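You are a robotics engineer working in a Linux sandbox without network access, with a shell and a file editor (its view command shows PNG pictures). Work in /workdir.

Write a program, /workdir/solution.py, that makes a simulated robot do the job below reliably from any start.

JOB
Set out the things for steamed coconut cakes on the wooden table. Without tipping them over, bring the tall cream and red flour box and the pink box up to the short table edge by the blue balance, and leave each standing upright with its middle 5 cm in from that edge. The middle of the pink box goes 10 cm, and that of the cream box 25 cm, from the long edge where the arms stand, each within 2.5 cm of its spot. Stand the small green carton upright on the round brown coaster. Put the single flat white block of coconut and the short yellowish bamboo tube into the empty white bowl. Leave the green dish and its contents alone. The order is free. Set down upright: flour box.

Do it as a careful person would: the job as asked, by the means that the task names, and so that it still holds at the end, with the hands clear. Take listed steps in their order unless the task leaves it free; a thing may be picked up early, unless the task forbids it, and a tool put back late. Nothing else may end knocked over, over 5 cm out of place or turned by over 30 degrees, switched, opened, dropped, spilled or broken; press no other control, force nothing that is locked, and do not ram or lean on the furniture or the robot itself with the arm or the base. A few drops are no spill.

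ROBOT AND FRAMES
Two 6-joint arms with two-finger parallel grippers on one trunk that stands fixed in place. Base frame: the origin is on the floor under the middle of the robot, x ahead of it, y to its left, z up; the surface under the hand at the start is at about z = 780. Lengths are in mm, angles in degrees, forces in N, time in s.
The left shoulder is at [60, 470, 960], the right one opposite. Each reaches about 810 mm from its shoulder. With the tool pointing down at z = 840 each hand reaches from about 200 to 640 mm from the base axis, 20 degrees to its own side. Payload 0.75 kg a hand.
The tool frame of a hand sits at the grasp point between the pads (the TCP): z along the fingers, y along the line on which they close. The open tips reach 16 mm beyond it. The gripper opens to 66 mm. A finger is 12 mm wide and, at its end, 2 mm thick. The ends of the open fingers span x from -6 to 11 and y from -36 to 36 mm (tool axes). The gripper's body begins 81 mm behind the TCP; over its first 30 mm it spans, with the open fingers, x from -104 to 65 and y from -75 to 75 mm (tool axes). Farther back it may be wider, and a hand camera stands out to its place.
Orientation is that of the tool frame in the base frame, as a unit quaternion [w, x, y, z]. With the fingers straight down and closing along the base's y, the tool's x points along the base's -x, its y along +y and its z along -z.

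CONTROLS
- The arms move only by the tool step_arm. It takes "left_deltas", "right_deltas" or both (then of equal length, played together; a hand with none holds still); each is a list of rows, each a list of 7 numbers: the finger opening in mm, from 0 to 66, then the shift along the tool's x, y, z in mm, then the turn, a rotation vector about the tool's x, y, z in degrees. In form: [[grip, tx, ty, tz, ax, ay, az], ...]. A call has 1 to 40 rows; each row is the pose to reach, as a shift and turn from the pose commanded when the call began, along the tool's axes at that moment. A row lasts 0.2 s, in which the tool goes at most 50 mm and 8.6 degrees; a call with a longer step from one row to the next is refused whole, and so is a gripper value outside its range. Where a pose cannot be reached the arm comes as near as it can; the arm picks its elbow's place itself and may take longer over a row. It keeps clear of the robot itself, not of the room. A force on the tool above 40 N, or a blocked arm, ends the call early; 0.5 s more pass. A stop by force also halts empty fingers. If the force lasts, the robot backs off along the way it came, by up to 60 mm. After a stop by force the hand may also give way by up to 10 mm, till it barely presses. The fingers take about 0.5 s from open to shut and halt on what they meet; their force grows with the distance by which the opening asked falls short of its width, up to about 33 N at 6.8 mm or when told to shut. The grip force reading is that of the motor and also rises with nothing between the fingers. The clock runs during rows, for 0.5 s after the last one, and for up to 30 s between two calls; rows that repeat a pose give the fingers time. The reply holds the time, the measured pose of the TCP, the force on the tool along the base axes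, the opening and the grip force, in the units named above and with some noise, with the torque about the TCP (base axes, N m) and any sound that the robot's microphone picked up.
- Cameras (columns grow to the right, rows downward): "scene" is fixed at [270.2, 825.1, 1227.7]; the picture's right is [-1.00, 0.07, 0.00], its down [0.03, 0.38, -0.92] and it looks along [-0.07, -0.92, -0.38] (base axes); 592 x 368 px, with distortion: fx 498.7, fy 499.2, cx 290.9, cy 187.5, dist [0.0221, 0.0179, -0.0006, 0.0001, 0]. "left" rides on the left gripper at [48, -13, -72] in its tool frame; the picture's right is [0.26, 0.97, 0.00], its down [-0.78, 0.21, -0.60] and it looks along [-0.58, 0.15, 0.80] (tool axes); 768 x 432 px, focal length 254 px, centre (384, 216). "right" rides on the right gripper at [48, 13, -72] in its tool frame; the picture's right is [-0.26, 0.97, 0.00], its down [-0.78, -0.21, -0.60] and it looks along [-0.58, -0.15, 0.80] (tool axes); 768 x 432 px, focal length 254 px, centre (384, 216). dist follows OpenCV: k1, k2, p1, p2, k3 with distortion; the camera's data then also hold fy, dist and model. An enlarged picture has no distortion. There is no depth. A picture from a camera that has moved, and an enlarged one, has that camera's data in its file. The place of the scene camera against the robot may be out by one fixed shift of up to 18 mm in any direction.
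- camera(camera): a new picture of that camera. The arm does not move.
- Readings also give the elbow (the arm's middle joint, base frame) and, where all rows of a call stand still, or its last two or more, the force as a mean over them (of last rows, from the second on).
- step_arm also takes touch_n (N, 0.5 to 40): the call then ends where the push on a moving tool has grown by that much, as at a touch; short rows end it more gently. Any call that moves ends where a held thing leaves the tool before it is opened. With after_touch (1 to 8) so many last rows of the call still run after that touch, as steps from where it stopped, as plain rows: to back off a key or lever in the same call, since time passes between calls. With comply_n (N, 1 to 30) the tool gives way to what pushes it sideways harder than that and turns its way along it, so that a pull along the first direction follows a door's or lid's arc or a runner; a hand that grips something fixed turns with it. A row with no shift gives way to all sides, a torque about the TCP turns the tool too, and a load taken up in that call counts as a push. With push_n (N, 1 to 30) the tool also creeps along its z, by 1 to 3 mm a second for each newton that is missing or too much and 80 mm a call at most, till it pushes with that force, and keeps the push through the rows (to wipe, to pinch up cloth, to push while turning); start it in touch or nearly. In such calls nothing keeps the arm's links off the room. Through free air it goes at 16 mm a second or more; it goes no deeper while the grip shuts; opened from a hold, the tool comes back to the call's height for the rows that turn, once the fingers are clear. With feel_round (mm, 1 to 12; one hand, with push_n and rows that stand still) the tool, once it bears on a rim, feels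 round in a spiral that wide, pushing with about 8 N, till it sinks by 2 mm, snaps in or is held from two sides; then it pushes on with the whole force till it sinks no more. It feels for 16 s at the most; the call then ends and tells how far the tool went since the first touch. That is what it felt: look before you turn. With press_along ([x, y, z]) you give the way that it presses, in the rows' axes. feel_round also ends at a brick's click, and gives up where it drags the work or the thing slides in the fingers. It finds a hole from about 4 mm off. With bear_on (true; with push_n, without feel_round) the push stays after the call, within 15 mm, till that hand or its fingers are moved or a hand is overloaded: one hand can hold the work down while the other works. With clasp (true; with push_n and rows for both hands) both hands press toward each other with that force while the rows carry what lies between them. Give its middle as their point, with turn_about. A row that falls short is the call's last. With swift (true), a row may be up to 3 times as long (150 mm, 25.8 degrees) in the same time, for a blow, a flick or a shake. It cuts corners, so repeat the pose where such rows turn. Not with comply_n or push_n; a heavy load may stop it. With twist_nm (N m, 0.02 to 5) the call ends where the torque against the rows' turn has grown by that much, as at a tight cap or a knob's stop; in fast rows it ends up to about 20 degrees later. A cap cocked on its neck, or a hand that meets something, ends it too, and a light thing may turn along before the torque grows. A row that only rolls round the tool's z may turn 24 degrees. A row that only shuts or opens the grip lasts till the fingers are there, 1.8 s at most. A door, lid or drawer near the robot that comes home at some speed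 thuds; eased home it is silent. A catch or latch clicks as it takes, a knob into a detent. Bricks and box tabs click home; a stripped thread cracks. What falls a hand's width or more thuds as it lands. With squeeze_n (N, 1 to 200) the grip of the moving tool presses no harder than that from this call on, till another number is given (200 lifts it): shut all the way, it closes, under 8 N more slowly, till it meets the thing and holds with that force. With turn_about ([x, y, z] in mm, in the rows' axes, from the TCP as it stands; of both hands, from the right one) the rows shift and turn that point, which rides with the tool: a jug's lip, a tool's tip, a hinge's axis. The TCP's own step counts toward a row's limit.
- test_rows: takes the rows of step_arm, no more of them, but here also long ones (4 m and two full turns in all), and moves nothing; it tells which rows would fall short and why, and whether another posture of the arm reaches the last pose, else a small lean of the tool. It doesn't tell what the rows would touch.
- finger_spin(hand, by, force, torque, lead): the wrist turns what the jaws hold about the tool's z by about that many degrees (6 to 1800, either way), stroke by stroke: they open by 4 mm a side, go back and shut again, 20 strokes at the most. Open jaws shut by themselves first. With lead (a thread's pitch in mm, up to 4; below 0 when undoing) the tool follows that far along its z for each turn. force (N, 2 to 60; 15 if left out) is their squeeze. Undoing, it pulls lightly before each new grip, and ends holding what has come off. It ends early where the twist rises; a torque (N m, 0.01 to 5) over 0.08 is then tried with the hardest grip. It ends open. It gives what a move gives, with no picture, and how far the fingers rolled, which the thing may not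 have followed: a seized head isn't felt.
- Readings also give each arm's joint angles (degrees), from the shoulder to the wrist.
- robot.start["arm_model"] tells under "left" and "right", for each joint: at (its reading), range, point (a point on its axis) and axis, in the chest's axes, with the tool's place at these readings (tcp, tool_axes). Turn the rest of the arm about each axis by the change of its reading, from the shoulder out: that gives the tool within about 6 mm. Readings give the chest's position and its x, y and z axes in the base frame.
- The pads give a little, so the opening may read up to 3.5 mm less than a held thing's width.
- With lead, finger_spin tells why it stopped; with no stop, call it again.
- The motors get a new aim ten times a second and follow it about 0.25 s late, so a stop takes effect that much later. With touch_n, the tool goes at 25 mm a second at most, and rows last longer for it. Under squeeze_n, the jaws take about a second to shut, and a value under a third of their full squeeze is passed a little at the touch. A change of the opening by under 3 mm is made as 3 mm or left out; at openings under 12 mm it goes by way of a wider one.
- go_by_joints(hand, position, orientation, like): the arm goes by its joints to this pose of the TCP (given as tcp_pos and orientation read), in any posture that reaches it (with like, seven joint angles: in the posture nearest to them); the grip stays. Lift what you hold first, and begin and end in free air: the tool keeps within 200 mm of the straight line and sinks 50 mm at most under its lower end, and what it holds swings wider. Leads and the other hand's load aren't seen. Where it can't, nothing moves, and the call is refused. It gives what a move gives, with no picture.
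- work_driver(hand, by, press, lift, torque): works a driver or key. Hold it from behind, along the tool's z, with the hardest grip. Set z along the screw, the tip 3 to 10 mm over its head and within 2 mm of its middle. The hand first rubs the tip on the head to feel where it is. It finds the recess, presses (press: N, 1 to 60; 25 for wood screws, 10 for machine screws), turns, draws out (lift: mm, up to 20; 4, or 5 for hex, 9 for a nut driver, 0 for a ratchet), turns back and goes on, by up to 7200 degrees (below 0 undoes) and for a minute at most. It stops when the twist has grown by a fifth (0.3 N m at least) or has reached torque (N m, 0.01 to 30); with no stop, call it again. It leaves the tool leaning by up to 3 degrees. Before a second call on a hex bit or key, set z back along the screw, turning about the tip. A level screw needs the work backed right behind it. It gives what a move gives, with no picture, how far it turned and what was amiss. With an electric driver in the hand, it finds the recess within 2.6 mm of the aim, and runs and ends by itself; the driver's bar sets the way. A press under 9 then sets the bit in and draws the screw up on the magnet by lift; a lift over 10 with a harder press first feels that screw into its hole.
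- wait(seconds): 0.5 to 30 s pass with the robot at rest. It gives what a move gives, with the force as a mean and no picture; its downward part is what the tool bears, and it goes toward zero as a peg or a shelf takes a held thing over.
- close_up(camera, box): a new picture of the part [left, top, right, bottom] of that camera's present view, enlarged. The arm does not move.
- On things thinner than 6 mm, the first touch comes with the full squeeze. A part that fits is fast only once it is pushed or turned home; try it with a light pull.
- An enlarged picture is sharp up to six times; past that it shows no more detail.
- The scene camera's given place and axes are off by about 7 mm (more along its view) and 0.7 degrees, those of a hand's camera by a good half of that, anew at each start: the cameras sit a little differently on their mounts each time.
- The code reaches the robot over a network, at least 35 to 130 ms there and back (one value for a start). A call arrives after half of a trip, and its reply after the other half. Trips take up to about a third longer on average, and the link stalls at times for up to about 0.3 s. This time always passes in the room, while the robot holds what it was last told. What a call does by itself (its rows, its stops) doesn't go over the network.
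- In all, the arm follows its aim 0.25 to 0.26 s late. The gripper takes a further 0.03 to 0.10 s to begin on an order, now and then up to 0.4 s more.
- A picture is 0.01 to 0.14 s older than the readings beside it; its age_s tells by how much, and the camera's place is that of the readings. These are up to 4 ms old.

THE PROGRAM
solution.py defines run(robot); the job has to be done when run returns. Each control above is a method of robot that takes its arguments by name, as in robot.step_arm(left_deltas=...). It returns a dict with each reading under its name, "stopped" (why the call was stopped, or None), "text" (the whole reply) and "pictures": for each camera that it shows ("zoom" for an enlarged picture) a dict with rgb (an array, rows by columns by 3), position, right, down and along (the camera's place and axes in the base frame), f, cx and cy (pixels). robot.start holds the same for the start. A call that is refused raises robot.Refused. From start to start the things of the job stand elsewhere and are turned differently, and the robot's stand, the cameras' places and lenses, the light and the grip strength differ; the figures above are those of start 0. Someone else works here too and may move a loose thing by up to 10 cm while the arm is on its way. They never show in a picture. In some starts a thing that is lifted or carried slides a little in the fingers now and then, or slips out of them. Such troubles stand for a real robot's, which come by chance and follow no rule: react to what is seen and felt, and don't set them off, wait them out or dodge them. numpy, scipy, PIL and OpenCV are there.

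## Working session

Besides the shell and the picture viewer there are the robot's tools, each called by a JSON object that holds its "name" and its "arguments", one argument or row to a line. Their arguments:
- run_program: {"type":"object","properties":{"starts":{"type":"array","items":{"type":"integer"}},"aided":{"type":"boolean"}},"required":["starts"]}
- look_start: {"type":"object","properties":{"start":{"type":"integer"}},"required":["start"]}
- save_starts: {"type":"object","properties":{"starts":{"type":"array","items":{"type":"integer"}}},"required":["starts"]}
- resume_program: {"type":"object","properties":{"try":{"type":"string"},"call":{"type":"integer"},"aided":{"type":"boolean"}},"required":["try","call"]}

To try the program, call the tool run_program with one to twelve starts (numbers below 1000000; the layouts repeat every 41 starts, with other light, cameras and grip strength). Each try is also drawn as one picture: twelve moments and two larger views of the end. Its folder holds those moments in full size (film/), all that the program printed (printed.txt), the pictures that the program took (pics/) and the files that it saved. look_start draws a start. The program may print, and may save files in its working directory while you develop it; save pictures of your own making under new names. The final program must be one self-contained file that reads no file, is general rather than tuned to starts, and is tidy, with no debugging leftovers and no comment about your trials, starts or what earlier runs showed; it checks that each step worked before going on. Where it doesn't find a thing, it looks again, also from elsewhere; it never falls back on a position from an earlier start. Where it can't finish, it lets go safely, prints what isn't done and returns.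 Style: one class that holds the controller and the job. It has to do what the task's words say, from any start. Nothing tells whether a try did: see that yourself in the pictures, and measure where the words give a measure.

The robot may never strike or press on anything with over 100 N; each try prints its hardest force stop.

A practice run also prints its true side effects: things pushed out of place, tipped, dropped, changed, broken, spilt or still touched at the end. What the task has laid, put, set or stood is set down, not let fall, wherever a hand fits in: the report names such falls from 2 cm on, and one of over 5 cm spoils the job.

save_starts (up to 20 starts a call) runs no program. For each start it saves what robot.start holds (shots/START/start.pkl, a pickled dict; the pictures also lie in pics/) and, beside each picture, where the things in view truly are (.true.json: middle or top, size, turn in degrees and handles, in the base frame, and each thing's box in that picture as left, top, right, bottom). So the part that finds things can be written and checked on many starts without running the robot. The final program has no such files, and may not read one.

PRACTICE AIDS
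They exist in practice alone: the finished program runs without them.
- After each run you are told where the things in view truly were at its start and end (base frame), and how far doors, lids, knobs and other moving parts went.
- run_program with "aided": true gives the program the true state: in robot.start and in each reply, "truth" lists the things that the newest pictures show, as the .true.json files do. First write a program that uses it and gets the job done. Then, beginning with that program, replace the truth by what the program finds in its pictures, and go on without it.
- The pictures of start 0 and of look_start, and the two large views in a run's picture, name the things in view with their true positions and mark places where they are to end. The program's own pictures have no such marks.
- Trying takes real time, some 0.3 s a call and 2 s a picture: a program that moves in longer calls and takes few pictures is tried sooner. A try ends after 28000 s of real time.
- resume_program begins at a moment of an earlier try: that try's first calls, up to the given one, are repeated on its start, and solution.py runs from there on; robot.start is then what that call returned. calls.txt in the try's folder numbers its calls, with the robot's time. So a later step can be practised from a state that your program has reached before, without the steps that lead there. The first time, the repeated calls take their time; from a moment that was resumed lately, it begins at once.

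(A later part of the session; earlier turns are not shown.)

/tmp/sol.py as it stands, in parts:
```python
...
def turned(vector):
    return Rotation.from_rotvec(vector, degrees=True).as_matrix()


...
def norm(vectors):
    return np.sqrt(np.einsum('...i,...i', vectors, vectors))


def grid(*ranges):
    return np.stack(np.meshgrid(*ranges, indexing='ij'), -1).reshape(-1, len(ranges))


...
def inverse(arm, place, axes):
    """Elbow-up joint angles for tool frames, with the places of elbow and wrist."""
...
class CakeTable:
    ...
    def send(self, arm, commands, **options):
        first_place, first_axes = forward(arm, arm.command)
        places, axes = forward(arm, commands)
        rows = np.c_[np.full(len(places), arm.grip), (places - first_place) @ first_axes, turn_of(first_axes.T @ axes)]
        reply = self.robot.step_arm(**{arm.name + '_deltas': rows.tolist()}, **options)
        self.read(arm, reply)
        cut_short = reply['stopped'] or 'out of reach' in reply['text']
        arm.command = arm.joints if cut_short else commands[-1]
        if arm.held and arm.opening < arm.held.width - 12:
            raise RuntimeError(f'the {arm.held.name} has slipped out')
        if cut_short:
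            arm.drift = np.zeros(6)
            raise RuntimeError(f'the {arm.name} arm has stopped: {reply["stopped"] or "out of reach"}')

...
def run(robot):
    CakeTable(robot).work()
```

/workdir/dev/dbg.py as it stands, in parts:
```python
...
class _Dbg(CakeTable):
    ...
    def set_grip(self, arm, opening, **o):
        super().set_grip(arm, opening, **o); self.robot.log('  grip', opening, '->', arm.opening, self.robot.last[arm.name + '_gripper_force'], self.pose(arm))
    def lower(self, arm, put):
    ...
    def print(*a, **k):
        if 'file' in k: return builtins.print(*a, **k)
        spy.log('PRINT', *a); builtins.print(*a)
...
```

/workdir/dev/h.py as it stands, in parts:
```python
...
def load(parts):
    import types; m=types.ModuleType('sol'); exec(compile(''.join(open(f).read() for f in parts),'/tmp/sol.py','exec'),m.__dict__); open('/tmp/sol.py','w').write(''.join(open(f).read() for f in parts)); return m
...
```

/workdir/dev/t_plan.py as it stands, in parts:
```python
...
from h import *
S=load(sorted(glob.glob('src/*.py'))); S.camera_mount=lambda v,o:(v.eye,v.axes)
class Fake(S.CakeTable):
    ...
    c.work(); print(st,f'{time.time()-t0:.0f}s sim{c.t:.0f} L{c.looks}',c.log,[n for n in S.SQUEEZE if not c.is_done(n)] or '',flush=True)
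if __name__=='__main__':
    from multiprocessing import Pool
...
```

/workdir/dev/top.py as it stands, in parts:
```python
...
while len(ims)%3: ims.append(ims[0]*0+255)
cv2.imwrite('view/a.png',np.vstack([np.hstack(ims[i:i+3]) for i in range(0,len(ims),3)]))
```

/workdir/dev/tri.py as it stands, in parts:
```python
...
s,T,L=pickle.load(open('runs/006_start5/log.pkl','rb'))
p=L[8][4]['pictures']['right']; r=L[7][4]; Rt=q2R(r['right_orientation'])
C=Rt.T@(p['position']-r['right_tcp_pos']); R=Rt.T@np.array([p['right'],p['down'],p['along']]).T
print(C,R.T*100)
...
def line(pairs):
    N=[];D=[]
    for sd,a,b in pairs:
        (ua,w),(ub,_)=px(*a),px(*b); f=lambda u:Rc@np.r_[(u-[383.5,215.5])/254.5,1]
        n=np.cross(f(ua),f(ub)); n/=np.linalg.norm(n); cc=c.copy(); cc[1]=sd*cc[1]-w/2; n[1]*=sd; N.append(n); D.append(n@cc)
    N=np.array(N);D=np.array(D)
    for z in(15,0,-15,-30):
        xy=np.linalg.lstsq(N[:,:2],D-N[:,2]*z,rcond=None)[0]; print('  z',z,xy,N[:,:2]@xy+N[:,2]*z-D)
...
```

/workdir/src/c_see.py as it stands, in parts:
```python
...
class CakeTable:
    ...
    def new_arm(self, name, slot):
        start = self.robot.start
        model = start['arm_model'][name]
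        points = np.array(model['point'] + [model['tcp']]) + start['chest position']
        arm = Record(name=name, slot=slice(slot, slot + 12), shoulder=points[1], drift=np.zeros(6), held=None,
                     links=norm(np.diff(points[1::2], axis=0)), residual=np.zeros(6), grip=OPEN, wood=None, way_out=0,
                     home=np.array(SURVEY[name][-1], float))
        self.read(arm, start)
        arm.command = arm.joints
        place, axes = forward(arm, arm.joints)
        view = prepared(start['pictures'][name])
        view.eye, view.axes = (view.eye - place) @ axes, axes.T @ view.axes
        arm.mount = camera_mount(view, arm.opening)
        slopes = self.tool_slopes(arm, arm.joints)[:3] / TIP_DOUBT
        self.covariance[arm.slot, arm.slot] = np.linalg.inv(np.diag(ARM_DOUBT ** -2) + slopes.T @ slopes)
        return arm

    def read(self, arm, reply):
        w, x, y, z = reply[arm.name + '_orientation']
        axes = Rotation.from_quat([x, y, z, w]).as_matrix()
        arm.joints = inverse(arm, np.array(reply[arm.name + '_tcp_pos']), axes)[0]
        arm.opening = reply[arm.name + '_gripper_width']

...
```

```bash
cd /workdir; grep -n -A32 'PICK coconut' runs/008_start4/log.txt | head -50 | cut -c1-200; echo; grep -A30 'PICK carton' runs/008_start3/log.txt | head -40 | cut -c1-200
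```

```text
57:[167 190] PICK coconut right [248.7  40.7 799.3  16.4   5. ] -> [438.6 -42.2 807.5  16.4   5. ] bowl w40.0 c11
58-[170 197]   look r [259.9 -74.7 901.3  45.9   2.8] res [-0.3  0.7  0.6  0.2  0.2  0.1] | coconut err[ 0.8  0.8 -0.2]/-1  | coco0.3:0.66 
59-[173 200]   look r [243.   36.8 857.5  16.2   4.7] res [-0.5  0.8  0.6  0.1  0.1  0. ] | coconut err[-0.2  0.9 -0.2]/-1  | coco1.0:0.87 
60-[176 203]   look r [247.3  41.7 821.5  16.2   5. ] res [-0.6  0.5  1.4 -0.   0.   0.1] | coconut err[ 0.8  0.9 -0.3]/-0  | coco1.0:0.84 
61-[180 206] PRINT Planning anew: a finger has landed on the coconut.
62-[181 207]   grip 66.0 -> 65.9 0.1 [251.2  46.  811.4  16.9   5.8]
63-[184 210]   look r [242.3  41.7 858.7  16.8   4.6] res [-0.2  0.5  1.1  0.   0.   0. ] | None   |  
64:[184 210] PICK coconut right [250.2  41.6 799.1  16.6   5. ] -> [438.6 -42.3 807.5  16.6   5. ] bowl w40.0 c11
65-[187 216]   look r [244.9  40.7 861.2  16.8   5. ] res [-0.4  0.4  0.9 -0.   0.2 -0. ] | coconut err[-0.2  0.4 -0.4]/-0  | coco1.0:0.88 
66-[188 218] PRINT Planning anew: the right hand is held up.
67:[188 218] PICK coconut right [249.1  41.2 799.1  16.6   5. ] -> [438.6 -42.4 807.5  16.6   5. ] bowl w40.0 c11
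68-[191 224]   look r [243.6  36.9 847.1  16.7   4.3] res [-0.2  0.4  1.1  0.   0.1 -0. ] | coconut err[-0.4  0.5 -0.4]/-0  | coco1.0:0.88 
69-[192 225] PRINT Planning anew: the right hand is held up.
70:[192 225] PICK coconut right [248.9  41.3 799.   16.7   5. ] -> [438.6 -42.4 807.5  16.7   5. ] bowl w40.0 c11
71-[195 230]   look r [243.6  37.5 848.4  16.6   4.2] res [-0.3  0.5  1.2  0.1  0.1  0. ] | coconut err[-0.6  0.5 -0.5]/-0  | coco1.0:0.87 
72-[196 232] PRINT Planning anew: the right hand is held up.
73:[196 232] PICK coconut right [248.7  41.2 799.   16.8   5. ] -> [438.6 -42.4 807.5  16.8   5. ] bowl w40.0 c11
74-[199 238]   look r [242.6  37.5 846.9  16.8   4.3] res [-0.1  0.3  1.1  0.1  0.1 -0. ] | coconut err[-0.5  0.4 -0.6]/-0  | coco1.0:0.91 
75-[200 239] PRINT Planning anew: the right hand is held up.
76:[200 239] PICK coconut right [248.8  41.2 798.9  16.7   5. ] -> [438.6 -42.4 807.5  16.7   5. ] bowl w40.0 c11
77-[203 245]   look r [243.2  36.8 849.6  16.7   4.3] res [-0.2  0.5  1.2  0.1  0.1  0.1] | coconut err[-0.6  0.4 -0.6]/-0  | coco1.0:0.88 
78-[204 246] PRINT Planning anew: the right hand is held up.
79:[204 246] PICK coconut right [248.8  41.2 798.8  16.7   5. ] -> [438.6 -42.5 807.5  16.7   5. ] bowl w40.0 c11
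80-[207 252]   look r [241.2  35.8 847.4  16.6   4.1] res [-0.2  0.3  1.   0.   0.2 -0. ] | coconut err[-0.5  0.4 -0.7]/-0  | coco1.0:0.89 
81-[208 253] PRINT Planning anew: the right hand is held up.
82:[208 253] PICK coconut right [248.8  41.2 798.8  16.8   5. ] -> [438.7 -42.7 807.5  31.8   5. ] bowl w40.0 c11
83-[211 259]   look r [243.4  35.4 846.1  17.    4.2] res [-0.2  0.2  1.2  0.1  0.1 -0.1] | coconut err[-0.6  0.4 -0.7]/-0  | coco1.0:0.89 
84-[212 260] PRINT Planning anew: the right hand is held up.
85:[212 260] PICK coconut right [248.7  41.2 798.7  16.8   5. ] -> [438.7 -42.5 807.5  16.8   5. ] bowl w40.0 c11
86-[215 266]   look r [243.   34.6 845.3  17.    4. ] res [0.  0.3 1.1 0.1 0.1 0. ] | coconut err[-0.5  0.2 -0.8]/-0  | coco1.0:0.91 
87-[220 269]   look r [246.8  39.5 816.7  16.5   4.9] res [-0.6  0.4  0.5 -0.   0.1  0. ] | coconut err[-1.8  0.1 -0.8]/0  | coco1.0:0.85 
88-[225 274] PRINT Planning anew: a finger has landed on the coconut.
89-[226 275]   grip 66.0 -> 65.9 0.0 [248.5  42.9 812.3  16.9   5.5]
90-[229 277]   look r [241.7  42.7 865.   17.    5.3] res [-0.2  0.2  0.7 -0.  -0.   0. ] | None   |  
91:[229 277] PICK coconut right [247.7  40.9 798.6  16.8   5. ] -> [438.7 -42.7 807.5  31.8   5. ] bowl w40.0 c11
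92-[232 283]   look r [242.5  38.7 859.4  16.9   5. ] res [-0.1  0.2  0.7  0.   0.1  0. ] | coconut err[-0.8  0.2 -0.8]/-0  | coco1.0:0.89 
93-[233 284] PRINT Planning anew: the right hand is held up.
94:[233 284] PICK coconut right [248.5  41.  798.6  16.8   5. ] -> [438.7 -42.6 807.5  16.8   5. ] bowl w40.0 c11
95-[236 290]   look r [242.5  37.2 847.8  16.7   4.2] res [ 0.   0.1  1.  -0.   0.1  0. ] | coconut err[-0.8  0.5 -0.9]/-0  | coco1.0:0.91 
96-[237 291] PRINT Planning anew: the right hand is held up.
97:[237 291] PICK coconut right [248.6  41.3 798.6  16.7   5. ] -> [438.7 -42.6 807.5  16.7   5. ] bowl w40.0 c11
98-[240 297]   look r [243.7  36.6 847.1  16.9   4.4] res [-0.2  0.3  0.9  0.   0.1  0. ] | coconut err[-0.4  0.4 -0.9]/-0  | coco1.0:0.91 
99-[241 298] PRINT Planning anew: the right hand is held up.
100:[241 298] PICK coconut right [249.   41.2 798.5  16.8   5. ] -> [438.7 -42.6 807.5  16.8   5. ] bowl w40.0 c11
101-[244 304]   look r [242.8  38.4 847.   16.6   4.5] res [-0.2  0.2  0.8  0.1  0.1 -0. ] | coconut err[-0.4  0.5 -0.9]/-0  | coco1.0:0.91 
102-[245 305] PRINT Planning anew: the right hand is held up.
103:[245 305] PICK coconut right [248.9  41.3 798.5  16.7   5. ] -> [438.7 -42.6 807.5  16.7   5. ] bowl w40.0 c11
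104-[248 311]   look r [243.7  36.  846.7  17.1   4.2] res [-0.   0.2  0.8  0.1  0.1 -0. ] | coconut err[-0.4  0.4 -1. ]/-0  | coco1.0:0.91 
105-[249 312] PRINT Planning anew: the right hand is held up.
106:[249 312] PICK coconut right [248.9  41.2 798.5  16.8   5. ] -> [438.7 -42.8 807.5  31.8   5. ] bowl w40.0 c11

[90 108] PICK carton right [627.8 -80.9 862.1  -6.1  50. ] -> [ 321.  -123.2  868.2   23.9   50. ] coaster w35.0 c8
[93 114]   look r [ 510.4 -169.1  982.9   -4.    33.3] res [ 0.4  0.6 -0.5 -0.2  0.1  0. ] | carton err[ 3.   5.5 -0.1]/1  | flou0.4:0.46 cart0.9:0.92 
[96 117]   look r [537.5 -71.8 935.3  -6.   50.1] res [ 0.4  0.7 -0.3 -0.   0.1  0.1] | carton err[ 4.9  6.  -0.1]/1  | cart0.9:0.97 MOVED ['flour box']
[96 117] PRINT Planning anew: something has been moved.
[96 117] PICK flour box right [ 545.8 -332.5  932.   -74.    -5. ] -> [ 497.4 -294.7  932.    -0.    -5. ] table w55.0 c10
[99 125]   look r [ 543.3 -214.6  974.8  -42.3   20.2] res [ 0.3 -0.3 -0.5 -0.1 -0.  -0. ] | flour box err[ 2.   1.9 -0. ]/-0  | flou0.8:0.94 MOVED ['flour box']
[99 125] PRINT Planning anew: something has been moved.
[99 125] PICK carton right [629.8 -80.5 862.   -4.8  50. ] -> [ 321.  -123.2  868.2   25.2   50. ] coaster w35.0 c9
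[102 130]   look r [539.  -70.6 946.1  -4.5  50.3] res [0.2 0.5 0.1 0.  0.1 0.1] | carton err[ 6.2  5.9 -0.1]/1  | cart0.8:0.96 
[105 133]   look r [573.5 -76.1 913.6  -4.8  50.1] res [ 0.4  0.6 -0.6  0.   0.1  0. ] | carton err[ 6.4  5.9 -0.1]/1  | cart0.8:0.97 
[110 137] PRINT Planning anew: a finger has landed on the carton.
[111 138]   grip 66.0 -> 65.9 0.1 [586.6 -76.7 911.1  -4.7  50.6]
[114 142]   look r [494.6 -69.7 974.6  -4.8  50.6] res [ 0.2 -0.  -0.8  0.1 -0.  -0. ] | None   |  
[114 142] PICK carton right [630.9 -80.6 861.4  -4.9  55. ] -> [ 320.5 -123.3  867.6   25.1   55. ] coaster w35.0 c9
[117 146]   look r [528.3 -72.1 948.1  -5.   55.1] res [ 0.2  0.4  0.4  0.1 -0.  -0. ] | carton err[ 6.7  6.  -0.2]/1  | cart0.8:0.98 
[120 148]   look r [560.7 -74.3 909.7  -5.2  55.2] res [ 0.5  0.6 -0.8  0.1  0.   0.1] | carton err[ 6.7  5.8 -0.1]/1  | cart0.8:0.97 
[125 153] PRINT Planning anew: a finger has landed on the carton.
[126 154]   grip 66.0 -> 65.9 0.0 [572.2 -74.3 909.3  -3.8  55.4]
[129 158]   look r [467.1 -67.  972.5  -3.9  55.3] res [-0.1 -0.2  0.6  0.   0.1 -0.1] | None   |  
[129 158] PICK carton right [631.2 -80.7 861.4  -4.9  55. ] -> [ 320.5 -123.3  867.6   25.1   55. ] coaster w35.0 c9
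[132 162]   look r [529.1 -71.3 945.6  -4.8  55.5] res [0.1 0.5 0.3 0.1 0.  0. ] | carton err[ 6.6  6.  -0.2]/1  | cart0.8:0.97 
[135 165]   look r [561.5 -74.2 910.9  -5.2  54.8] res [ 0.5  0.3 -0.5 -0.  -0.1 -0. ] | carton err[ 6.6  5.8 -0.2]/2  | cart0.8:0.98 
[139 168] PRINT Planning anew: a finger has landed on the carton.
[140 169]   grip 66.0 -> 65.9 0.1 [576.2 -75.4 918.4  -4.6  56. ]
[143 173]   look r [470.3 -67.8 978.7  -4.6  55.9] res [ 0.  -0.5 -0.6  0.  -0.1 -0. ] | None   |  
[143 173] PICK carton right [630.9 -80.8 861.4  -4.8  55. ] -> [ 320.5 -123.3  867.6   25.2   55. ] coaster w35.0 c9
[146 177]   look r [527.3 -70.5 947.6  -5.   55.4] res [-0.   0.3  0.2  0.   0.  -0. ] | carton err[ 6.5  6.  -0.2]/1  | cart0.8:0.98 
[149 180]   look r [561.6 -74.6 909.   -4.7  55. ] res [ 0.3  0.4 -1.  -0.1 -0.   0. ] | carton err[ 6.5  5.8 -0.2]/1  | cart0.8:0.97 
[154 185] PRINT Planning anew: a finger has landed on the carton.
[155 186]   grip 66.0 -> 65.9 0.0 [575.1 -73.8 917.7  -4.4  56.1]
[158 190]   look r [468.1 -65.4 978.4  -4.5  56. ] res [ 0.1 -0.4 -0.5  0.  -0.   0. ] | None   |  
[158 190] PICK carton right [630.8 -80.8 861.4  -4.9  55. ] -> [ 320.5 -123.3  867.6   25.1   55. ] coaster w35.0 c9
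[161 194]   look r [529.4 -71.7 946.9  -5.1  55.3] res [ 0.2  0.4  0.2  0.  -0.   0. ] | carton err[ 6.5  5.9 -0.3]/1  | cart0.8:0.98 
[164 196]   look r [559.3 -74.  910.5  -4.7  54.9] res [ 0.2  0.4 -0.8 -0.  -0.   0. ] | carton err[ 6.7  5.9 -0.2]/2  | cart0.8:0.98 
[169 204]   grip 0 -> 34.6 20.1 [630.9 -81.4 856.3  -4.2  54.7]
[170 205] PRINT Planning anew: the right hand is held up.
[171 206]   grip 51.0 -> 50.6 0.1 [630.2 -84.5 869.1  -4.9  54.5]
[174 210]   look r [523.6 -75.  944.   -5.   54.5] res [ 0.1  0.2  0.1  0.1  0.1 -0. ] | None   |  
[174 210] PICK carton right [627.4 -86.  862.1  -5.   50. ] -> [ 321.  -123.1  868.2   25.    50. ] coaster w35.0 c8
[177 214]   look r [539.4 -77.3 951.7  -4.7  50.8] res [ 0.3  0.3  0.1  0.   0.1 -0. ] | carton err[ 6.   6.3 -0.1]/1  | cart0.8:0.97 
```

```bash
cd /workdir; cat > dev/tape.py <<'E'
import sys; sys.path.insert(0,'dev')
from h import *
S=load(sorted(glob.glob('src/*.py')))
def replay(run,side):
    st=int(run.split('start')[1]); start=pickle.load(open(f'shots/{st%41}/start.pkl','rb'))
    model=start['arm_model'][side]; pts=np.array(model['point']+[model['tcp']])+start['chest position']
    arm=S.Record(shoulder=pts[1],links=S.norm(np.diff(pts[1::2],axis=0)))
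    def rd(o):
        w,x,y,z=o[side+'_orientation']; return np.array(o[side+'_tcp_pos']),S.Rotation.from_quat([x,y,z,w]).as_matrix()
    P,R=rd(start); out=[]
    for i,(k,kw,o) in enumerate(pickle.load(open(run+'/tape.pkl','rb')),1):
        if k=='camera': continue
        rows=kw.get(side+'_deltas')
        if rows:
            r=np.array(rows[-1]); P,R=P+R@r[1:4],R@S.turned(r[4:])
        p,a=rd(o)
        if rows and (o['stopped'] or 'out of reach' in o['text']): P,R=p,a
        out.append(S.Record(i=i,k=k,n=len(rows or []),P=P,p=p,cj=S.inverse(arm,P,R)[0],j=S.inverse(arm,p,a)[0],o=o,kw=kw))
    return out
if __name__=='__main__':
    np.set_printoptions(precision=2); side=sys.argv[2]; last=None
    for e in replay(sys.argv[1],side):
        if int(sys.argv[3])<=e.i<=int(sys.argv[4]): print(e.i,e.k[:4],e.n,'p',e.p.round(1),'cmd-p',(e.P-e.p).round(1),'dcmd',e.cj-last.cj,'lag',e.cj-e.j,np.round(e.o[side+'_force']))
        last=e
E
python3 dev/tape.py runs/008_start4 right 170 200; python3 dev/tape.py runs/008_start0 right 66 80;python3 dev/tape.py runs/008_start0 right 121 128
```

```text
171 step 5 p [243.9  36.7 854.7] cmd-p [-2.8  4.5  4.7] dcmd [  8.27  21.49 -28.73  -3.74   7.73  38.87] lag [ 0.17 -0.18 -0.62  0.75  0.02 -0.05] [ -4. -15.   1.]
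172 wait 0 p [243.6  36.9 854.6] cmd-p [-2.5  4.3  4.8] dcmd [0. 0. 0. 0. 0. 0.] lag [ 0.1  -0.17 -0.67  0.87  0.1  -0.17] [-3. -9.  2.]
174 step 3 p [247.9  42.  818.3] cmd-p [-1.5  1.7  0.9] dcmd [-0.54  3.46  1.62  0.06 -5.72 -0.36] lag [-0.13 -0.3   0.36  0.96 -0.72 -0.62] [-1. -1.  5.]
175 wait 0 p [247.9  42.1 817.7] cmd-p [-1.5  1.6  1.5] dcmd [0. 0. 0. 0. 0. 0.] lag [-0.09 -0.41  0.46  0.85 -0.75 -0.54] [-1. -1.  5.]
177 step 1 p [249.8  41.8 814.6] cmd-p [-1.6  1.2  5.7] dcmd [-0.25 -0.39  0.53  0.14 -0.53 -0.95] lag [-0.12 -0.73  0.19  0.98  0.01 -0.3 ] [ 2. 10.  3.]
178 step 1 p [249.1  38.3 813.4] cmd-p [-1.7  5.5 12.7] dcmd [ 0.08 -0.17 -0.87  0.13  1.32  0.75] lag [ 0.04 -0.98 -0.73  0.96  0.47 -0.08] [-3. -8. -2.]
179 step 1 p [249.3  40.6 816.5] cmd-p [-1.9  9.  17.4] dcmd [ 0.2  -0.42 -0.73 -0.06 -0.2  -0.1 ] lag [ 0.17 -1.31 -1.    0.94  0.14 -0.24] [ -3. -11.  -4.]
180 step 3 p [251.1  46.3 807.7] cmd-p [-2.7  2.9  0.3] dcmd [-0.11  2.4   0.7  -0.11 -2.76 -0.13] lag [ 0.06  0.1  -0.28  0.91 -0.21 -0.18] [-0. -1.  6.]
181 step 2 p [251.7  46.4 807.6] cmd-p [-3.3  2.8  0.4] dcmd [0. 0. 0. 0. 0. 0.] lag [ 0.08  0.06 -0.24  1.03 -0.17 -0.33] [ 0. -1.  4.]
182 step 6 p [243.   41.9 854.3] cmd-p [-1.9  7.8 28.9] dcmd [ 0.95 -6.05 -3.71 -0.32  9.49  0.24] lag [ 0.19 -2.65 -0.74  0.73  0.28 -0.27] [ 0. -2. -9.]
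183 wait 0 p [242.7  42.1 855.2] cmd-p [-1.6  7.6 28. ] dcmd [0. 0. 0. 0. 0. 0.] lag [ 0.15 -2.61 -0.64  0.73  0.13 -0.29] [-0. -1. -9.]
185 step 1 p [245.1  41.1 857.8] cmd-p [-0.1  4.6 23. ] dcmd [-0.68 -1.19  2.67  0.41 -2.46 -0.37] lag [-0.14 -2.58  0.27  0.86 -0.47 -0.3 ] [ 8. 26. -1.]
186 wait 0 p [245.4  41.1 857.7] cmd-p [-0.4  4.6 23.1] dcmd [0. 0. 0. 0. 0. 0.] lag [-0.12 -2.49  0.07  0.91 -0.21 -0.32] [ 8. 24. -2.]
188 step 3 p [249.9  44.4 830.3] cmd-p [-1.9  0.  -1.9] dcmd [-0.29  4.63  1.82 -0.31 -5.04  0.63] lag [-0.09 -0.07  0.48  0.84 -0.55 -0.15] [1. 5. 5.]
189 step 1 p [244.1  37.3 842.1] cmd-p [-2.2  7.6 28.8] dcmd [ 0.61 -3.55 -1.91  0.2   5.23 -0.27] lag [ 0.17 -2.78 -0.52  0.88  0.32 -0.11] [-0. -2. -8.]
190 wait 0 p [243.9  37.3 843.4] cmd-p [-2.   7.6 27.5] dcmd [0. 0. 0. 0. 0. 0.] lag [ 0.17 -2.59 -0.61  0.82  0.33 -0.08] [ 0. -1. -8.]
192 step 2 p [246.6  43.4 829.2] cmd-p [-1.2  1.8 -0.4] dcmd [-0.32  3.5   1.92 -0.24 -5.17  0.34] lag [-0.08  0.12 -0.17  0.77 -0.22 -0.02] [-2. -2.  5.]
193 step 1 p [244.3  37.8 843. ] cmd-p [-1.1  8.1 29. ] dcmd [ 0.24 -3.25 -2.59  0.2   5.58 -0.24] lag [ 0.09 -2.79 -0.53  0.83  0.06 -0.19] [-0. -2. -8.]
194 wait 0 p [244.   37.8 844.4] cmd-p [-0.8  8.1 27.6] dcmd [0. 0. 0. 0. 0. 0.] lag [ 0.06 -2.66 -0.48  0.83 -0.12 -0.2 ] [ 1. -2. -8.]
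196 step 2 p [248.4  45.1 829.6] cmd-p [-1.7  0.2 -1.2] dcmd [-0.37  3.2   2.79 -0.18 -6.02 -0.04] lag [-0.05 -0.22  0.65  0.66 -0.78 -0.18] [2. 5. 6.]
197 step 1 p [243.1  37.3 842.2] cmd-p [-1.   7.5 28.7] dcmd [ 0.48 -3.52 -1.98  0.05  5.46 -0.11] lag [ 0.08 -2.86 -0.36  0.77  0.03 -0.41] [-0. -2. -9.]
198 wait 0 p [242.8  38.  843. ] cmd-p [-0.7  6.8 27.9] dcmd [0. 0. 0. 0. 0. 0.] lag [ 0.03 -2.92 -0.09  0.76 -0.18 -0.21] [ 1.  0. -9.]
200 step 2 p [247.6  44.3 830. ] cmd-p [-0.6 -0.4 -1.2] dcmd [-0.55  3.3   2.32 -0.11 -5.47  0.15] lag [-0.26 -0.18  0.56  0.89 -0.64 -0.19] [1. 5. 5.]
66 step 3 p [ 525.9 -237.2  981.7] cmd-p [ 1.4 -1.4 -5.1] dcmd [-1.61  3.86  2.07 -0.09 -5.23 -0.02] lag [-0.13  0.37  0.46 -0.37 -0.72  0.05] [-4. -2.  2.]
67 wait 0 p [ 526.2 -237.3  981.2] cmd-p [ 1.1 -1.3 -4.6] dcmd [0. 0. 0. 0. 0. 0.] lag [-0.1   0.31  0.45 -0.37 -0.65  0.07] [-5. -3.  3.]
69 step 1 p [ 527.2 -236.9  981.7] cmd-p [ 1.2 -0.7  0.3] dcmd [ 0.06 -0.46 -0.12 -0.13 -0.35 -0.19] lag [-0.07 -0.16  0.35 -0.33 -0.71  0.1 ] [-3. -1.  1.]
70 step 1 p [ 528.9 -236.7  982.4] cmd-p [-0.4 -0.3  4.6] dcmd [ 0.03 -0.48 -0.08  0.06 -0.06  0.17] lag [-0.02 -0.67  0.3  -0.03 -0.33  0.02] [8. 4. 3.]
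71 step 1 p [ 527.2 -237.   981.5] cmd-p [-1.6 -0.2  9.4] dcmd [ 0.06 -0.57  0.    0.39  0.72 -0.23] lag [ 0.01 -1.22  0.25  0.17 -0.04 -0.23] [ 3.  1. -3.]
72 step 1 p [ 526.2 -236.4  981.7] cmd-p [-0.3 -0.1 13.7] dcmd [ 0.01 -0.4  -0.13  0.14 -0.1  -0.27] lag [-0.03 -1.58  0.17  0.08 -0.38 -0.07] [ 7.  5. -2.]
73 step 3 p [ 533.8 -235.3  973.6] cmd-p [ 1.8 -1.6 -4.8] dcmd [-0.6   3.07  0.37 -0.4  -2.8   0.58] lag [-0.19  0.43  0.27 -0.28 -0.61  0.02] [-4. -2.  4.]
74 step 6 p [ 552.5 -237.3  930.8] cmd-p [ 3.4 -0.3 -1.6] dcmd [-1.18  5.58 -0.99 -0.76 -4.51  0.08] lag [-0.14  0.54 -0.46 -0.31 -0.28  0.16] [-12.  -7.   1.]
75 step 1 p [ 554.4 -236.8  931.7] cmd-p [ 1.1 -0.5 -1.9] dcmd [ 0.09  0.1  -0.39  0.01  0.64  0.27] lag [-0.06  0.5  -0.54 -0.04  0.5  -0.19] [-14.  -9.  -2.]
76 step 2 p [ 554.8 -237.   932.2] cmd-p [ 0.7 -0.3 -2.4] dcmd [0. 0. 0. 0. 0. 0.] lag [ 0.04  0.25  0.11 -0.44 -0.31  0.25] [-4. -2.  3.]
77 step 4 p [ 553.2 -238.4  942.4] cmd-p [ 1.7  1.3 22.8] dcmd [-0.01 -2.5  -2.78  1.06  4.24 -2.02] lag [ 0.03 -2.16 -0.33  0.   -0.1  -0.18] [  2.   1. -10.]
78 step 2 p [ 553.8 -237.4  945.7] cmd-p [ 1.1  0.3 19.5] dcmd [0. 0. 0. 0. 0. 0.] lag [ 0.01 -1.98 -0.05 -0.17 -0.2   0.17] [ 9.  4. -5.]
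79 step 9 p [ 513.1 -236.5 1036. ] cmd-p [-2.   0.6 18.1] dcmd [  2.54 -10.03  -2.08   1.49  11.86  -0.89] lag [ 0.14 -1.71 -0.49  0.11  0.18 -0.4 ] [ 1.  0. -8.]
80 wait 0 p [ 513.1 -236.3 1036.6] cmd-p [-2.   0.4 17.5] dcmd [0. 0. 0. 0. 0. 0.] lag [ 0.16 -1.68 -0.42 -0.01  0.16 -0.34] [ 4.  2. -7.]
121 step 1 p [408.1 -63.7 913.4] cmd-p [-0.   0.8 -2. ] dcmd [-0.1   0.25 -1.51 -0.35  1.19  0.29] lag [-0.03  0.36 -0.25  0.26  0.04 -0.08] [-14. -16.  -2.]
122 step 3 p [407.3 -62.4 895.8] cmd-p [-1.1 -1.3 -7.1] dcmd [-0.14  0.7   3.15  0.64 -3.66 -0.52] lag [-0.14  0.35  0.76  0.39 -0.62 -0.41] [1. 2. 6.]
123 step 5 p [407.6 -63.3 862. ] cmd-p [-1.2 -2.1 -6.2] dcmd [-0.1   1.77  3.26 -0.04 -4.93 -0.19] lag [-0.16  0.32  0.65  0.3  -0.38 -0.23] [1. 3. 6.]
124 step 1 p [407.4 -63.5 861.5] cmd-p [-1.1 -2.  -3.5] dcmd [ 0.03 -0.09 -0.27 -0.1   0.46  0.4 ] lag [-0.16  0.2   0.34  0.28  0.07  0.12] [-2. -2.  2.]
125 step 2 p [407.  -63.3 861.2] cmd-p [-0.7 -2.2 -3.2] dcmd [0. 0. 0. 0. 0. 0.] lag [-0.11  0.14  0.38  0.03  0.    0.  ] [-3. -3.  4.]
126 step 4 p [405.5 -66.  873.1] cmd-p [ 2.9  3.3 23.1] dcmd [ 0.13 -2.64 -2.71 -0.32  3.79  0.2 ] lag [-0.04 -2.36 -0.23  0.09 -0.06  0.07] [  0.  -1. -10.]
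127 step 2 p [406.9 -64.9 879.1] cmd-p [ 1.5  2.2 17.1] dcmd [0. 0. 0. 0. 0. 0.] lag [ 0.   -1.9   0.11  0.08 -0.22  0.21] [-2. -3. -7.]
128 step 8 p [407.9 -63.7 966.3] cmd-p [ 0.7 -1.2 18.2] dcmd [ -0.45  -2.28 -12.88   0.71  14.88  -0.58] lag [-0.26 -1.78 -0.3   0.34  0.27 -0.37] [-2. -1. -7.]
```

```bash
cd /workdir; cat > dev/lag.py <<'E'
import sys; sys.path.insert(0,'dev')
from tape import *
import matplotlib; matplotlib.use('Agg'); import matplotlib.pyplot as plt
runs=[(r,s) for r in sys.argv[1:] for s in ('right','left')]
fig,ax=plt.subplots(len(runs),6,figsize=(18,2.2*len(runs)))
for k,(r,side) in enumerate(runs):
    E=[e for e in replay(r,side) if e.n]
    for a,b in zip(E,E[1:]):
        d=b.j-a.j; lag=b.cj-b.j; reach=np.hypot(b.p[0]-60,abs(b.p[1]-(470 if side=='left' else -470)))
        for j in range(6):
            if abs(d[j])>.7: ax[k,j].plot(reach,lag[j],('r' if d[j]>0 else 'b')+('x' if b.o[side+'_gripper_force']>5 else '.'))
    ax[k,0].set_ylabel(r[-7:]+side[0])
    for j in range(6): ax[k,j].grid(True); ax[k,j].set_ylim((-3.5,1.5) if j==1 else (-1.5,1.5))
plt.tight_layout(); plt.savefig('view/a.png',dpi=90)
E
python3 dev/lag.py runs/008_start0 runs/008_start3 runs/008_start4
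```

```text
Traceback (most recent call last):
  File "/workdir/dev/lag.py", line 3, in <module>
    import matplotlib; matplotlib.use('Agg'); import matplotlib.pyplot as plt
    ^^^^^^^^^^^^^^^^^
ModuleNotFoundError: No module named 'matplotlib'
```

```bash
cd /workdir; cat > dev/lag.py <<'E'
import sys; sys.path.insert(0,'dev')
from tape import *
runs=[(r,s) for r in sys.argv[1:] for s in ('right','left')]; rows=[]
for k,(r,side) in enumerate(runs):
    E=[e for e in replay(r,side) if e.n]
    if len(E)<12: continue
    ims=[np.full((220,280,3),255,np.uint8) for j in range(6)]
    Y=lambda j,v:int(110-(v+(1 if j==1 else 0))*(45 if j==1 else 80))
    for j,im in enumerate(ims):
        for v in np.arange(-3,2,1 if j==1 else .5): cv2.line(im,(0,Y(j,v)),(280,Y(j,v)),(120,)*3 if v==0 else (220,)*3)
        cv2.rectangle(im,(0,0),(279,219),0)
    for a,b in zip(E,E[1:]):
        d=b.j-a.j; lag=b.cj-b.j; reach=np.hypot(b.p[0]-60,abs(b.p[1]-(470 if side=='left' else -470)))
        for j in range(6):
            if abs(d[j])>.7: cv2.circle(ims[j],(int((reach-180)*.5),Y(j,lag[j])),2 if b.o[side+'_gripper_force']<5 else 4,(0,0,255) if d[j]>0 else (255,0,0),-1 if b.o[side+'_gripper_force']<5 else 1)
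    cv2.putText(ims[0],r[-7:]+side[0],(5,15),0,.5,0); rows.append(np.hstack(ims))
cv2.imwrite('view/a.png',np.vstack(rows))
E
python3 dev/lag.py runs/008_start0 runs/008_start3 runs/008_start4
```

```text
(no output)
```

View /workdir/view/a.png

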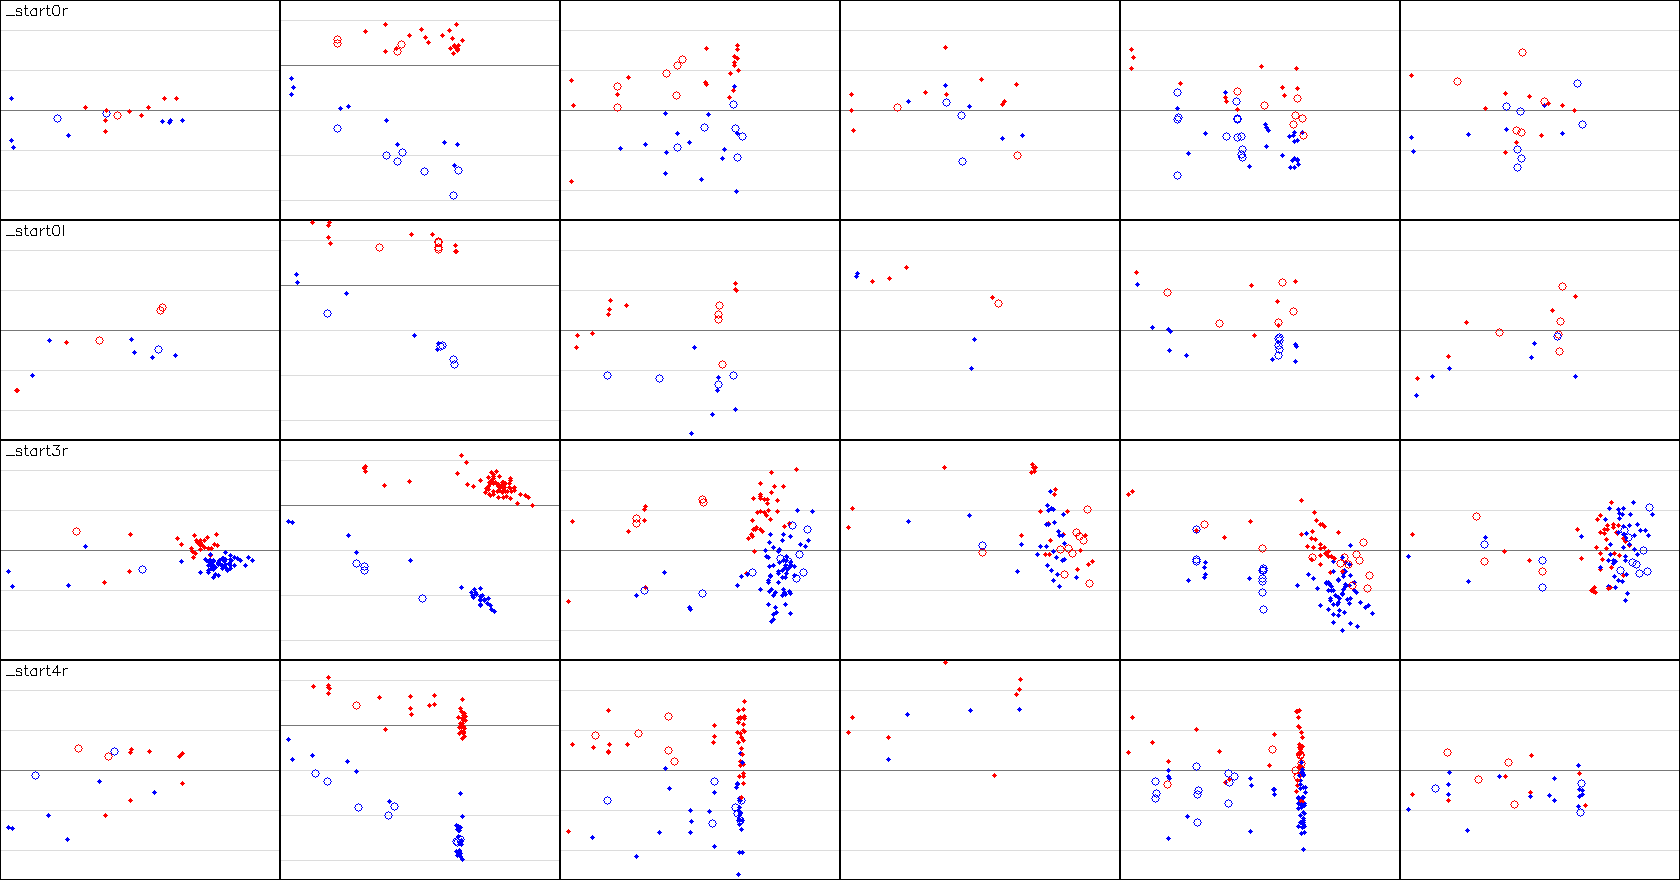

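```bash
cd /workdir; cat > /tmp/d2.py <<'E'
import sys; sys.path.insert(0,'dev')
from tape import *
np.set_printoptions(precision=2)
T=pickle.load(open('runs/008_start0/tape.pkl','rb'))
print(T[27][2]['text']); print(T[28][2])
E=replay('runs/008_start0','right')
for e in E:
    if 170<e.i<186: print(e.i,e.o['right_tcp_pos'],e.o['right_orientation'],e.o['right_joint angles'],e.j)
J=np.array([e.j for e in E if 166<e.i<236]); K=np.array([e.o['right_joint angles'] for e in E if 166<e.i<236]); print(J.std(0),K.std(0))
print(np.std([e.o['right_tcp_pos'] for e in E if 166<e.i<236],0),np.std([e.o['right_orientation'] for e in E if 166<e.i<236],0)*115)
E
python3 /tmp/d2.py
```

```text
clock: 48.4
left_tcp_pos: [228.2, 343.0, 1119.8]
left_orientation: [-0.027, -0.001, 1.0, -0.002]
left_force: [2.2, -0.6, 0.4]
left_mean force: [2.07, -1.6, 0.06]
left_moment: [-0.03, -0.08, 0.02]
left_gripper_width: 65.9
left_gripper_force: 0.1
left_joint angles: [35.2, -25.3, 0.0, 103.2, 2.0, 104.5, 35.8]
left_elbow: [-1.0, 513.0, 1257.0]
right_tcp_pos: [329.8, -244.2, 1045.5]
right_orientation: [-0.046, -0.015, 0.999, 0.016]
right_force: [-9.8, -8.4, -3.3]
right_mean force: [-9.67, -8.37, -4.19]
right_moment: [-0.28, 0.27, 0.05]
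right_gripper_width: 65.9
right_gripper_force: 0.1
right_joint angles: [37.3, 0.6, 0.0, 92.3, 4.6, 90.3, 35.5]
right_elbow: [110.1, -432.1, 1259.1]
chest position: [-0.0, -0.1, 960.1]
chest axes: [[1.0, 0.0, 0.0], [0.0, 1.0, 0.0], [0.0, 0.0, 1.0]]
{'stopped': None, 'text': 'taken', 'taken': '', 'truth': [{'name': 'jelly powder box', 'centre': [407.0, -155.0, 845.0], 'size': [100.0, 40.0, 130.0], 'yaw': 0.0, 'tilt': 0, 'foot_top_z': [780.0, 910.0]}, {'name': 'wooden table', 'top': [625.0, 400.0, 780.0], 'size': [790.0, 1440.0], 'yaw': 0.0}, {'name': 'rice flour box', 'centre': [555.0, -237.0, 870.0], 'size': [120.0, 55.0, 180.0], 'yaw': 0.0, 'tilt': 0, 'foot_top_z': [780.0, 960.0]}, {'name': 'coconut milk carton', 'centre': [408.0, -66.0, 835.0], 'size': [55.0, 35.0, 110.0], 'yaw': 10.0, 'tilt': 0, 'foot_top_z': [780.0, 890.0]}, {'name': 'coaster', 'centre': [284.0, -122.0, 783.0], 'size': [84.0, 84.0, 6.0], 'yaw': -76.0, 'tilt': 0, 'foot_top_z': [780.0, 786.0]}, {'name': 'coconut piece', 'centre': [245.0, 268.0, 788.0], 'size': [60.0, 40.0, 16.0], 'yaw': -164.0, 'tilt': 0, 'foot_top_z': [780.0, 796.0]}, {'name': 'egg bowl', 'centre': [369.0, 85.0, 816.0], 'size': [160.0, 152.0, 71.0], 'yaw': 78.0, 'tilt': 0, 'foot_top_z': [780.0, 851.0]}, {'name': 'bamboo tube', 'centre': [230.0, -26.0, 815.0], 'size': [41.0, 35.0, 70.0], 'yaw': 12.0, 'tilt': 0, 'foot_top_z': [780.0, 850.0]}, {'name': 'dumpling', 'centre': [323.0, 382.0, 801.0], 'size': [43.0, 43.0, 33.0], 'yaw': -13.0, 'tilt': 0, 'foot_top_z': [784.0, 817.0]}, {'name': 'dumpling', 'centre': [324.0, 450.0, 801.0], 'size': [44.0, 43.0, 34.0], 'yaw': 85.0, 'tilt': 0, 'foot_top_z': [784.0, 818.0]}, {'name': 'balance weight plate', 'centre': [510.0, -500.0, 861.0], 'moves': 'turns', 'axis': [0.0, 1.0, 0.0], 'pivot': [510.0,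 -500.0, 832.0], 'now': 0.0, 'shut_open': [0.0, 12.0]}, {'name': 'dumpling', 'centre': [390.0, 356.0, 799.0], 'size': [43.0, 43.0, 34.0], 'yaw': 0.0, 'tilt': 16, 'foot_top_z': [775.0, 823.0]}, {'name': 'dumpling tray', 'centre': [370.0, 416.0, 796.0], 'size': [220.0, 209.0, 31.0], 'yaw': 0.0, 'tilt': 0, 'foot_top_z': [780.0, 811.0]}, {'name': 'dumpling', 'centre': [387.0, 466.0, 799.0], 'size': [43.0, 43.0, 34.0], 'yaw': -28.0, 'tilt': 16, 'foot_top_z': [775.0, 823.0]}, {'name': 'dumpling', 'centre': [428.0, 416.0, 801.0], 'size': [43.0, 43.0, 33.0], 'yaw': -22.0, 'tilt': 0, 'foot_top_z': [784.0, 817.0]}, {'name': 'balance beam', 'centre': [620.0, -500.0, 832.0], 'moves': 'turns', 'axis': [0.0, 1.0, 0.0], 'pivot': [620.0, -500.0, 832.0], 'now': -0.0, 'shut_open': [0.0, 7.0]}], 'pictures': {'right': {'position': array([ 289. , -235.2, 1121.8]), 'right': array([0.23, 0.97, 0.01]), 'down': array([ 0.83, -0.2 ,  0.52]), 'along': array([ 0.5 , -0.11, -0.86]), 'f': 254.5, 'cx': 384.0, 'cy': 216.0, 'age_s': 0.03}}}
171 [228.3, -356.3, 1131.7] [-0.039, -0.043, 0.998, 0.025] [29.5, -26.1, 0.0, 101.6, 4.8, 107.1, 25.8] [ 29.56 -14.88  90.41   4.8  107.09  25.93]
173 [228.2, -356.3, 1131.9] [-0.039, -0.043, 0.998, 0.025] [29.5, -26.2, 0.0, 101.6, 4.8, 107.1, 25.8] [ 29.57 -14.89  90.38   4.8  107.13  25.94]
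174 [228.2, -356.3, 1132.0] [-0.039, -0.043, 0.998, 0.025] [29.5, -26.2, 0.0, 101.6, 4.8, 107.1, 25.8] [ 29.57 -14.88  90.36   4.8  107.15  25.95]
175 [228.2, -356.4, 1132.1] [-0.038, -0.043, 0.998, 0.025] [29.5, -26.2, 0.0, 101.6, 4.8, 107.1, 25.8] [ 29.59 -14.95  90.38   4.75 107.09  25.96]
176 [228.0, -356.3, 1132.5] [-0.038, -0.044, 0.998, 0.026] [29.5, -26.2, 0.0, 101.6, 4.9, 107.2, 25.8] [ 29.55 -14.98  90.33   4.85 107.13  25.83]
177 [228.0, -356.3, 1132.5] [-0.038, -0.044, 0.998, 0.026] [29.5, -26.2, 0.0, 101.6, 4.9, 107.2, 25.8] [ 29.55 -14.98  90.33   4.85 107.13  25.83]
178 [228.0, -356.4, 1132.6] [-0.038, -0.044, 0.998, 0.026] [29.5, -26.2, 0.0, 101.6, 4.9, 107.2, 25.8] [ 29.53 -14.99  90.31   4.85 107.15  25.81]
179 [227.9, -356.4, 1132.9] [-0.038, -0.044, 0.998, 0.026] [29.5, -26.3, 0.0, 101.5, 4.9, 107.2, 25.8] [ 29.54 -14.99  90.25   4.85 107.21  25.83]
180 [227.8, -356.5, 1133.0] [-0.037, -0.043, 0.998, 0.026] [29.5, -26.3, 0.0, 101.5, 4.9, 107.2, 25.8] [ 29.58 -15.07  90.29   4.8  107.15  25.96]
181 [227.8, -356.3, 1133.1] [-0.037, -0.043, 0.998, 0.026] [29.5, -26.3, 0.0, 101.5, 4.9, 107.2, 25.8] [ 29.62 -15.05  90.25   4.8  107.16  26.01]
182 [227.8, -356.4, 1133.2] [-0.037, -0.043, 0.998, 0.026] [29.5, -26.3, 0.0, 101.5, 4.9, 107.2, 25.8] [ 29.6  -15.06  90.24   4.8  107.18  25.99]
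184 [227.7, -356.4, 1133.3] [-0.037, -0.043, 0.998, 0.027] [29.5, -26.4, 0.0, 101.5, 4.9, 107.2, 25.8] [ 29.52 -15.1   90.25   4.9  107.16  25.94]
185 [227.6, -356.4, 1133.4] [-0.036, -0.043, 0.998, 0.027] [29.5, -26.4, 0.0, 101.5, 4.9, 107.2, 25.8] [ 29.58 -15.17  90.28   4.85 107.1   25.98]
[0.05 0.2  0.06 0.04 0.06 0.07] [0.01 0.22 0.   0.05 0.03 0.07 0.  ]
[0.59 0.36 0.99] [0.18 0.06 0.   0.12]
```

```bash
cd /workdir; cat > /tmp/d2.py <<'E'
import sys; sys.path.insert(0,'dev')
from tape import *
np.set_printoptions(precision=2)
E=replay('runs/008_start4','right')
for e in E:
    if 187<e.i<232 and e.p[2]<835: 
        k=np.array(e.o['right_joint angles'])[[0,1,3,4,5,6]]+[0,11.3,-11.3,0,0,0]
        print(e.i,e.k[:4],e.n,'cj',e.cj,'lag',e.cj-e.j,'j-read',e.j-k,(e.P-e.p).round(1))
E
python3 /tmp/d2.py
```

```text
188 step 3 cj [71.44 55.4  55.4  -4.61 64.85 52.58] lag [-0.09 -0.07  0.48  0.84 -0.55 -0.15] j-read [ 0.03 -0.03  0.01 -0.05  0.09  0.13] [-1.9  0.  -1.9]
192 step 2 cj [71.73 55.35 55.4  -4.65 64.91 52.65] lag [-0.08  0.12 -0.17  0.77 -0.22 -0.02] j-read [ 0.02 -0.16  0.18 -0.12 -0.17  0.08] [-1.2  1.8 -0.4]
196 step 2 cj [71.6  55.31 55.6  -4.63 64.47 52.37] lag [-0.05 -0.22  0.65  0.66 -0.78 -0.18] j-read [-0.05 -0.08 -0.05  0.02  0.05 -0.05] [-1.7  0.2 -1.2]
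200 step 2 cj [71.54 55.09 55.94 -4.69 64.45 52.41] lag [-0.26 -0.18  0.56  0.89 -0.64 -0.19] j-read [-0.   -0.03 -0.03 -0.07  0.09  0.1 ] [-0.6 -0.4 -1.2]
204 step 2 cj [71.47 55.54 55.63 -4.52 64.53 52.46] lag [ 0.06  0.2   0.06  0.65 -0.34  0.03] j-read [ 0.01 -0.06  0.17 -0.07 -0.14  0.13] [-2.4  1.1 -2.3]
208 step 2 cj [71.65 55.78 54.63 -4.8  64.73 52.38] lag [-0.27  0.26 -0.27  0.84 -0.45 -0.58] j-read [ 0.02 -0.08  0.   -0.14  0.07  0.06] [ 0.6  2.2 -1.2]
212 step 2 cj [71.52 55.78 54.49 -4.62 64.98 52.4 ] lag [-0.24  0.2  -0.05  0.88 -0.28 -0.44] j-read [ 0.06 -0.12  0.03 -0.11 -0.03  0.14] [-0.3  0.8 -1.8]
216 step 2 cj [71.59 55.73 54.5  -4.57 65.04 52.3 ] lag [-0.04 -0.16 -0.39  0.82 -0.61  0.07] j-read [ 0.03 -0.01 -0.01  0.   -0.05  0.03] [-0.8  5.   3.5]
217 step 1 cj [71.72 56.58 55.45 -4.67 64.49 52.78] lag [ 0.13  0.11  0.24  0.72 -0.43  0.16] j-read [-0.01 -0.02 -0.09  0.01  0.11 -0.08] [-3.4  1.  -2.4]
218 step 1 cj [71.9  56.85 55.6  -4.76 64.84 52.75] lag [ 0.29  0.07 -0.04  0.67  0.14 -0.06] j-read [ 0.01 -0.02  0.04 -0.03  0.    0.01] [-4.7  1.1 -0.6]
219 wait 0 cj [71.9  56.85 55.6  -4.76 64.84 52.75] lag [ 0.25 -0.05 -0.06  0.79  0.07 -0.15] j-read [ 0.05 -0.   -0.04 -0.15  0.07  0.1 ] [-4.5  1.7  0.6]
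221 step 1 cj [72.06 55.72 55.58 -4.64 65.17 52.07] lag [ 0.07 -1.16 -0.14  1.03 -0.03 -0.61] j-read [-0.02 -0.11  0.02 -0.07 -0.01  0.18] [-2.6  4.7 11.5]
222 step 1 cj [71.72 54.89 55.41 -4.35 64.68 51.77] lag [-0.13 -1.99 -0.28  0.91 -0.32 -0.5 ] j-read [-0.05 -0.02 -0.01  0.04  0.   -0.02] [ 0.7  7.4 20.2]
223 step 1 cj [71.58 54.54 55.31 -4.61 64.56 52.1 ] lag [-0.18 -2.33 -0.34  0.76 -0.18 -0.25] j-read [ 0.05 -0.03 -0.04 -0.07  0.03  0.05] [ 1.8  7.6 23.9]
224 step 1 cj [71.58 54.2  55.3  -4.73 64.96 52.3 ] lag [-0.13 -2.39 -0.45  0.63  0.02 -0.22] j-read [ 0.   -0.11  0.04 -0.06  0.04  0.12] [ 1.7  7.6 25. ]
225 step 3 cj [71.45 57.16 55.66 -4.9  62.67 52.3 ] lag [-0.16 -0.19 -0.03  0.71 -0.68 -0.31] j-read [ 0.01 -0.05 -0.01 -0.12  0.05  0.11] [0.2 3.  2. ]
226 step 2 cj [71.45 57.16 55.66 -4.9  62.67 52.3 ] lag [-0.15 -0.25  0.01  0.71 -0.67 -0.31] j-read [ 0.    0.01  0.05 -0.12  0.03  0.11] [0.1 2.9 2.3]
```

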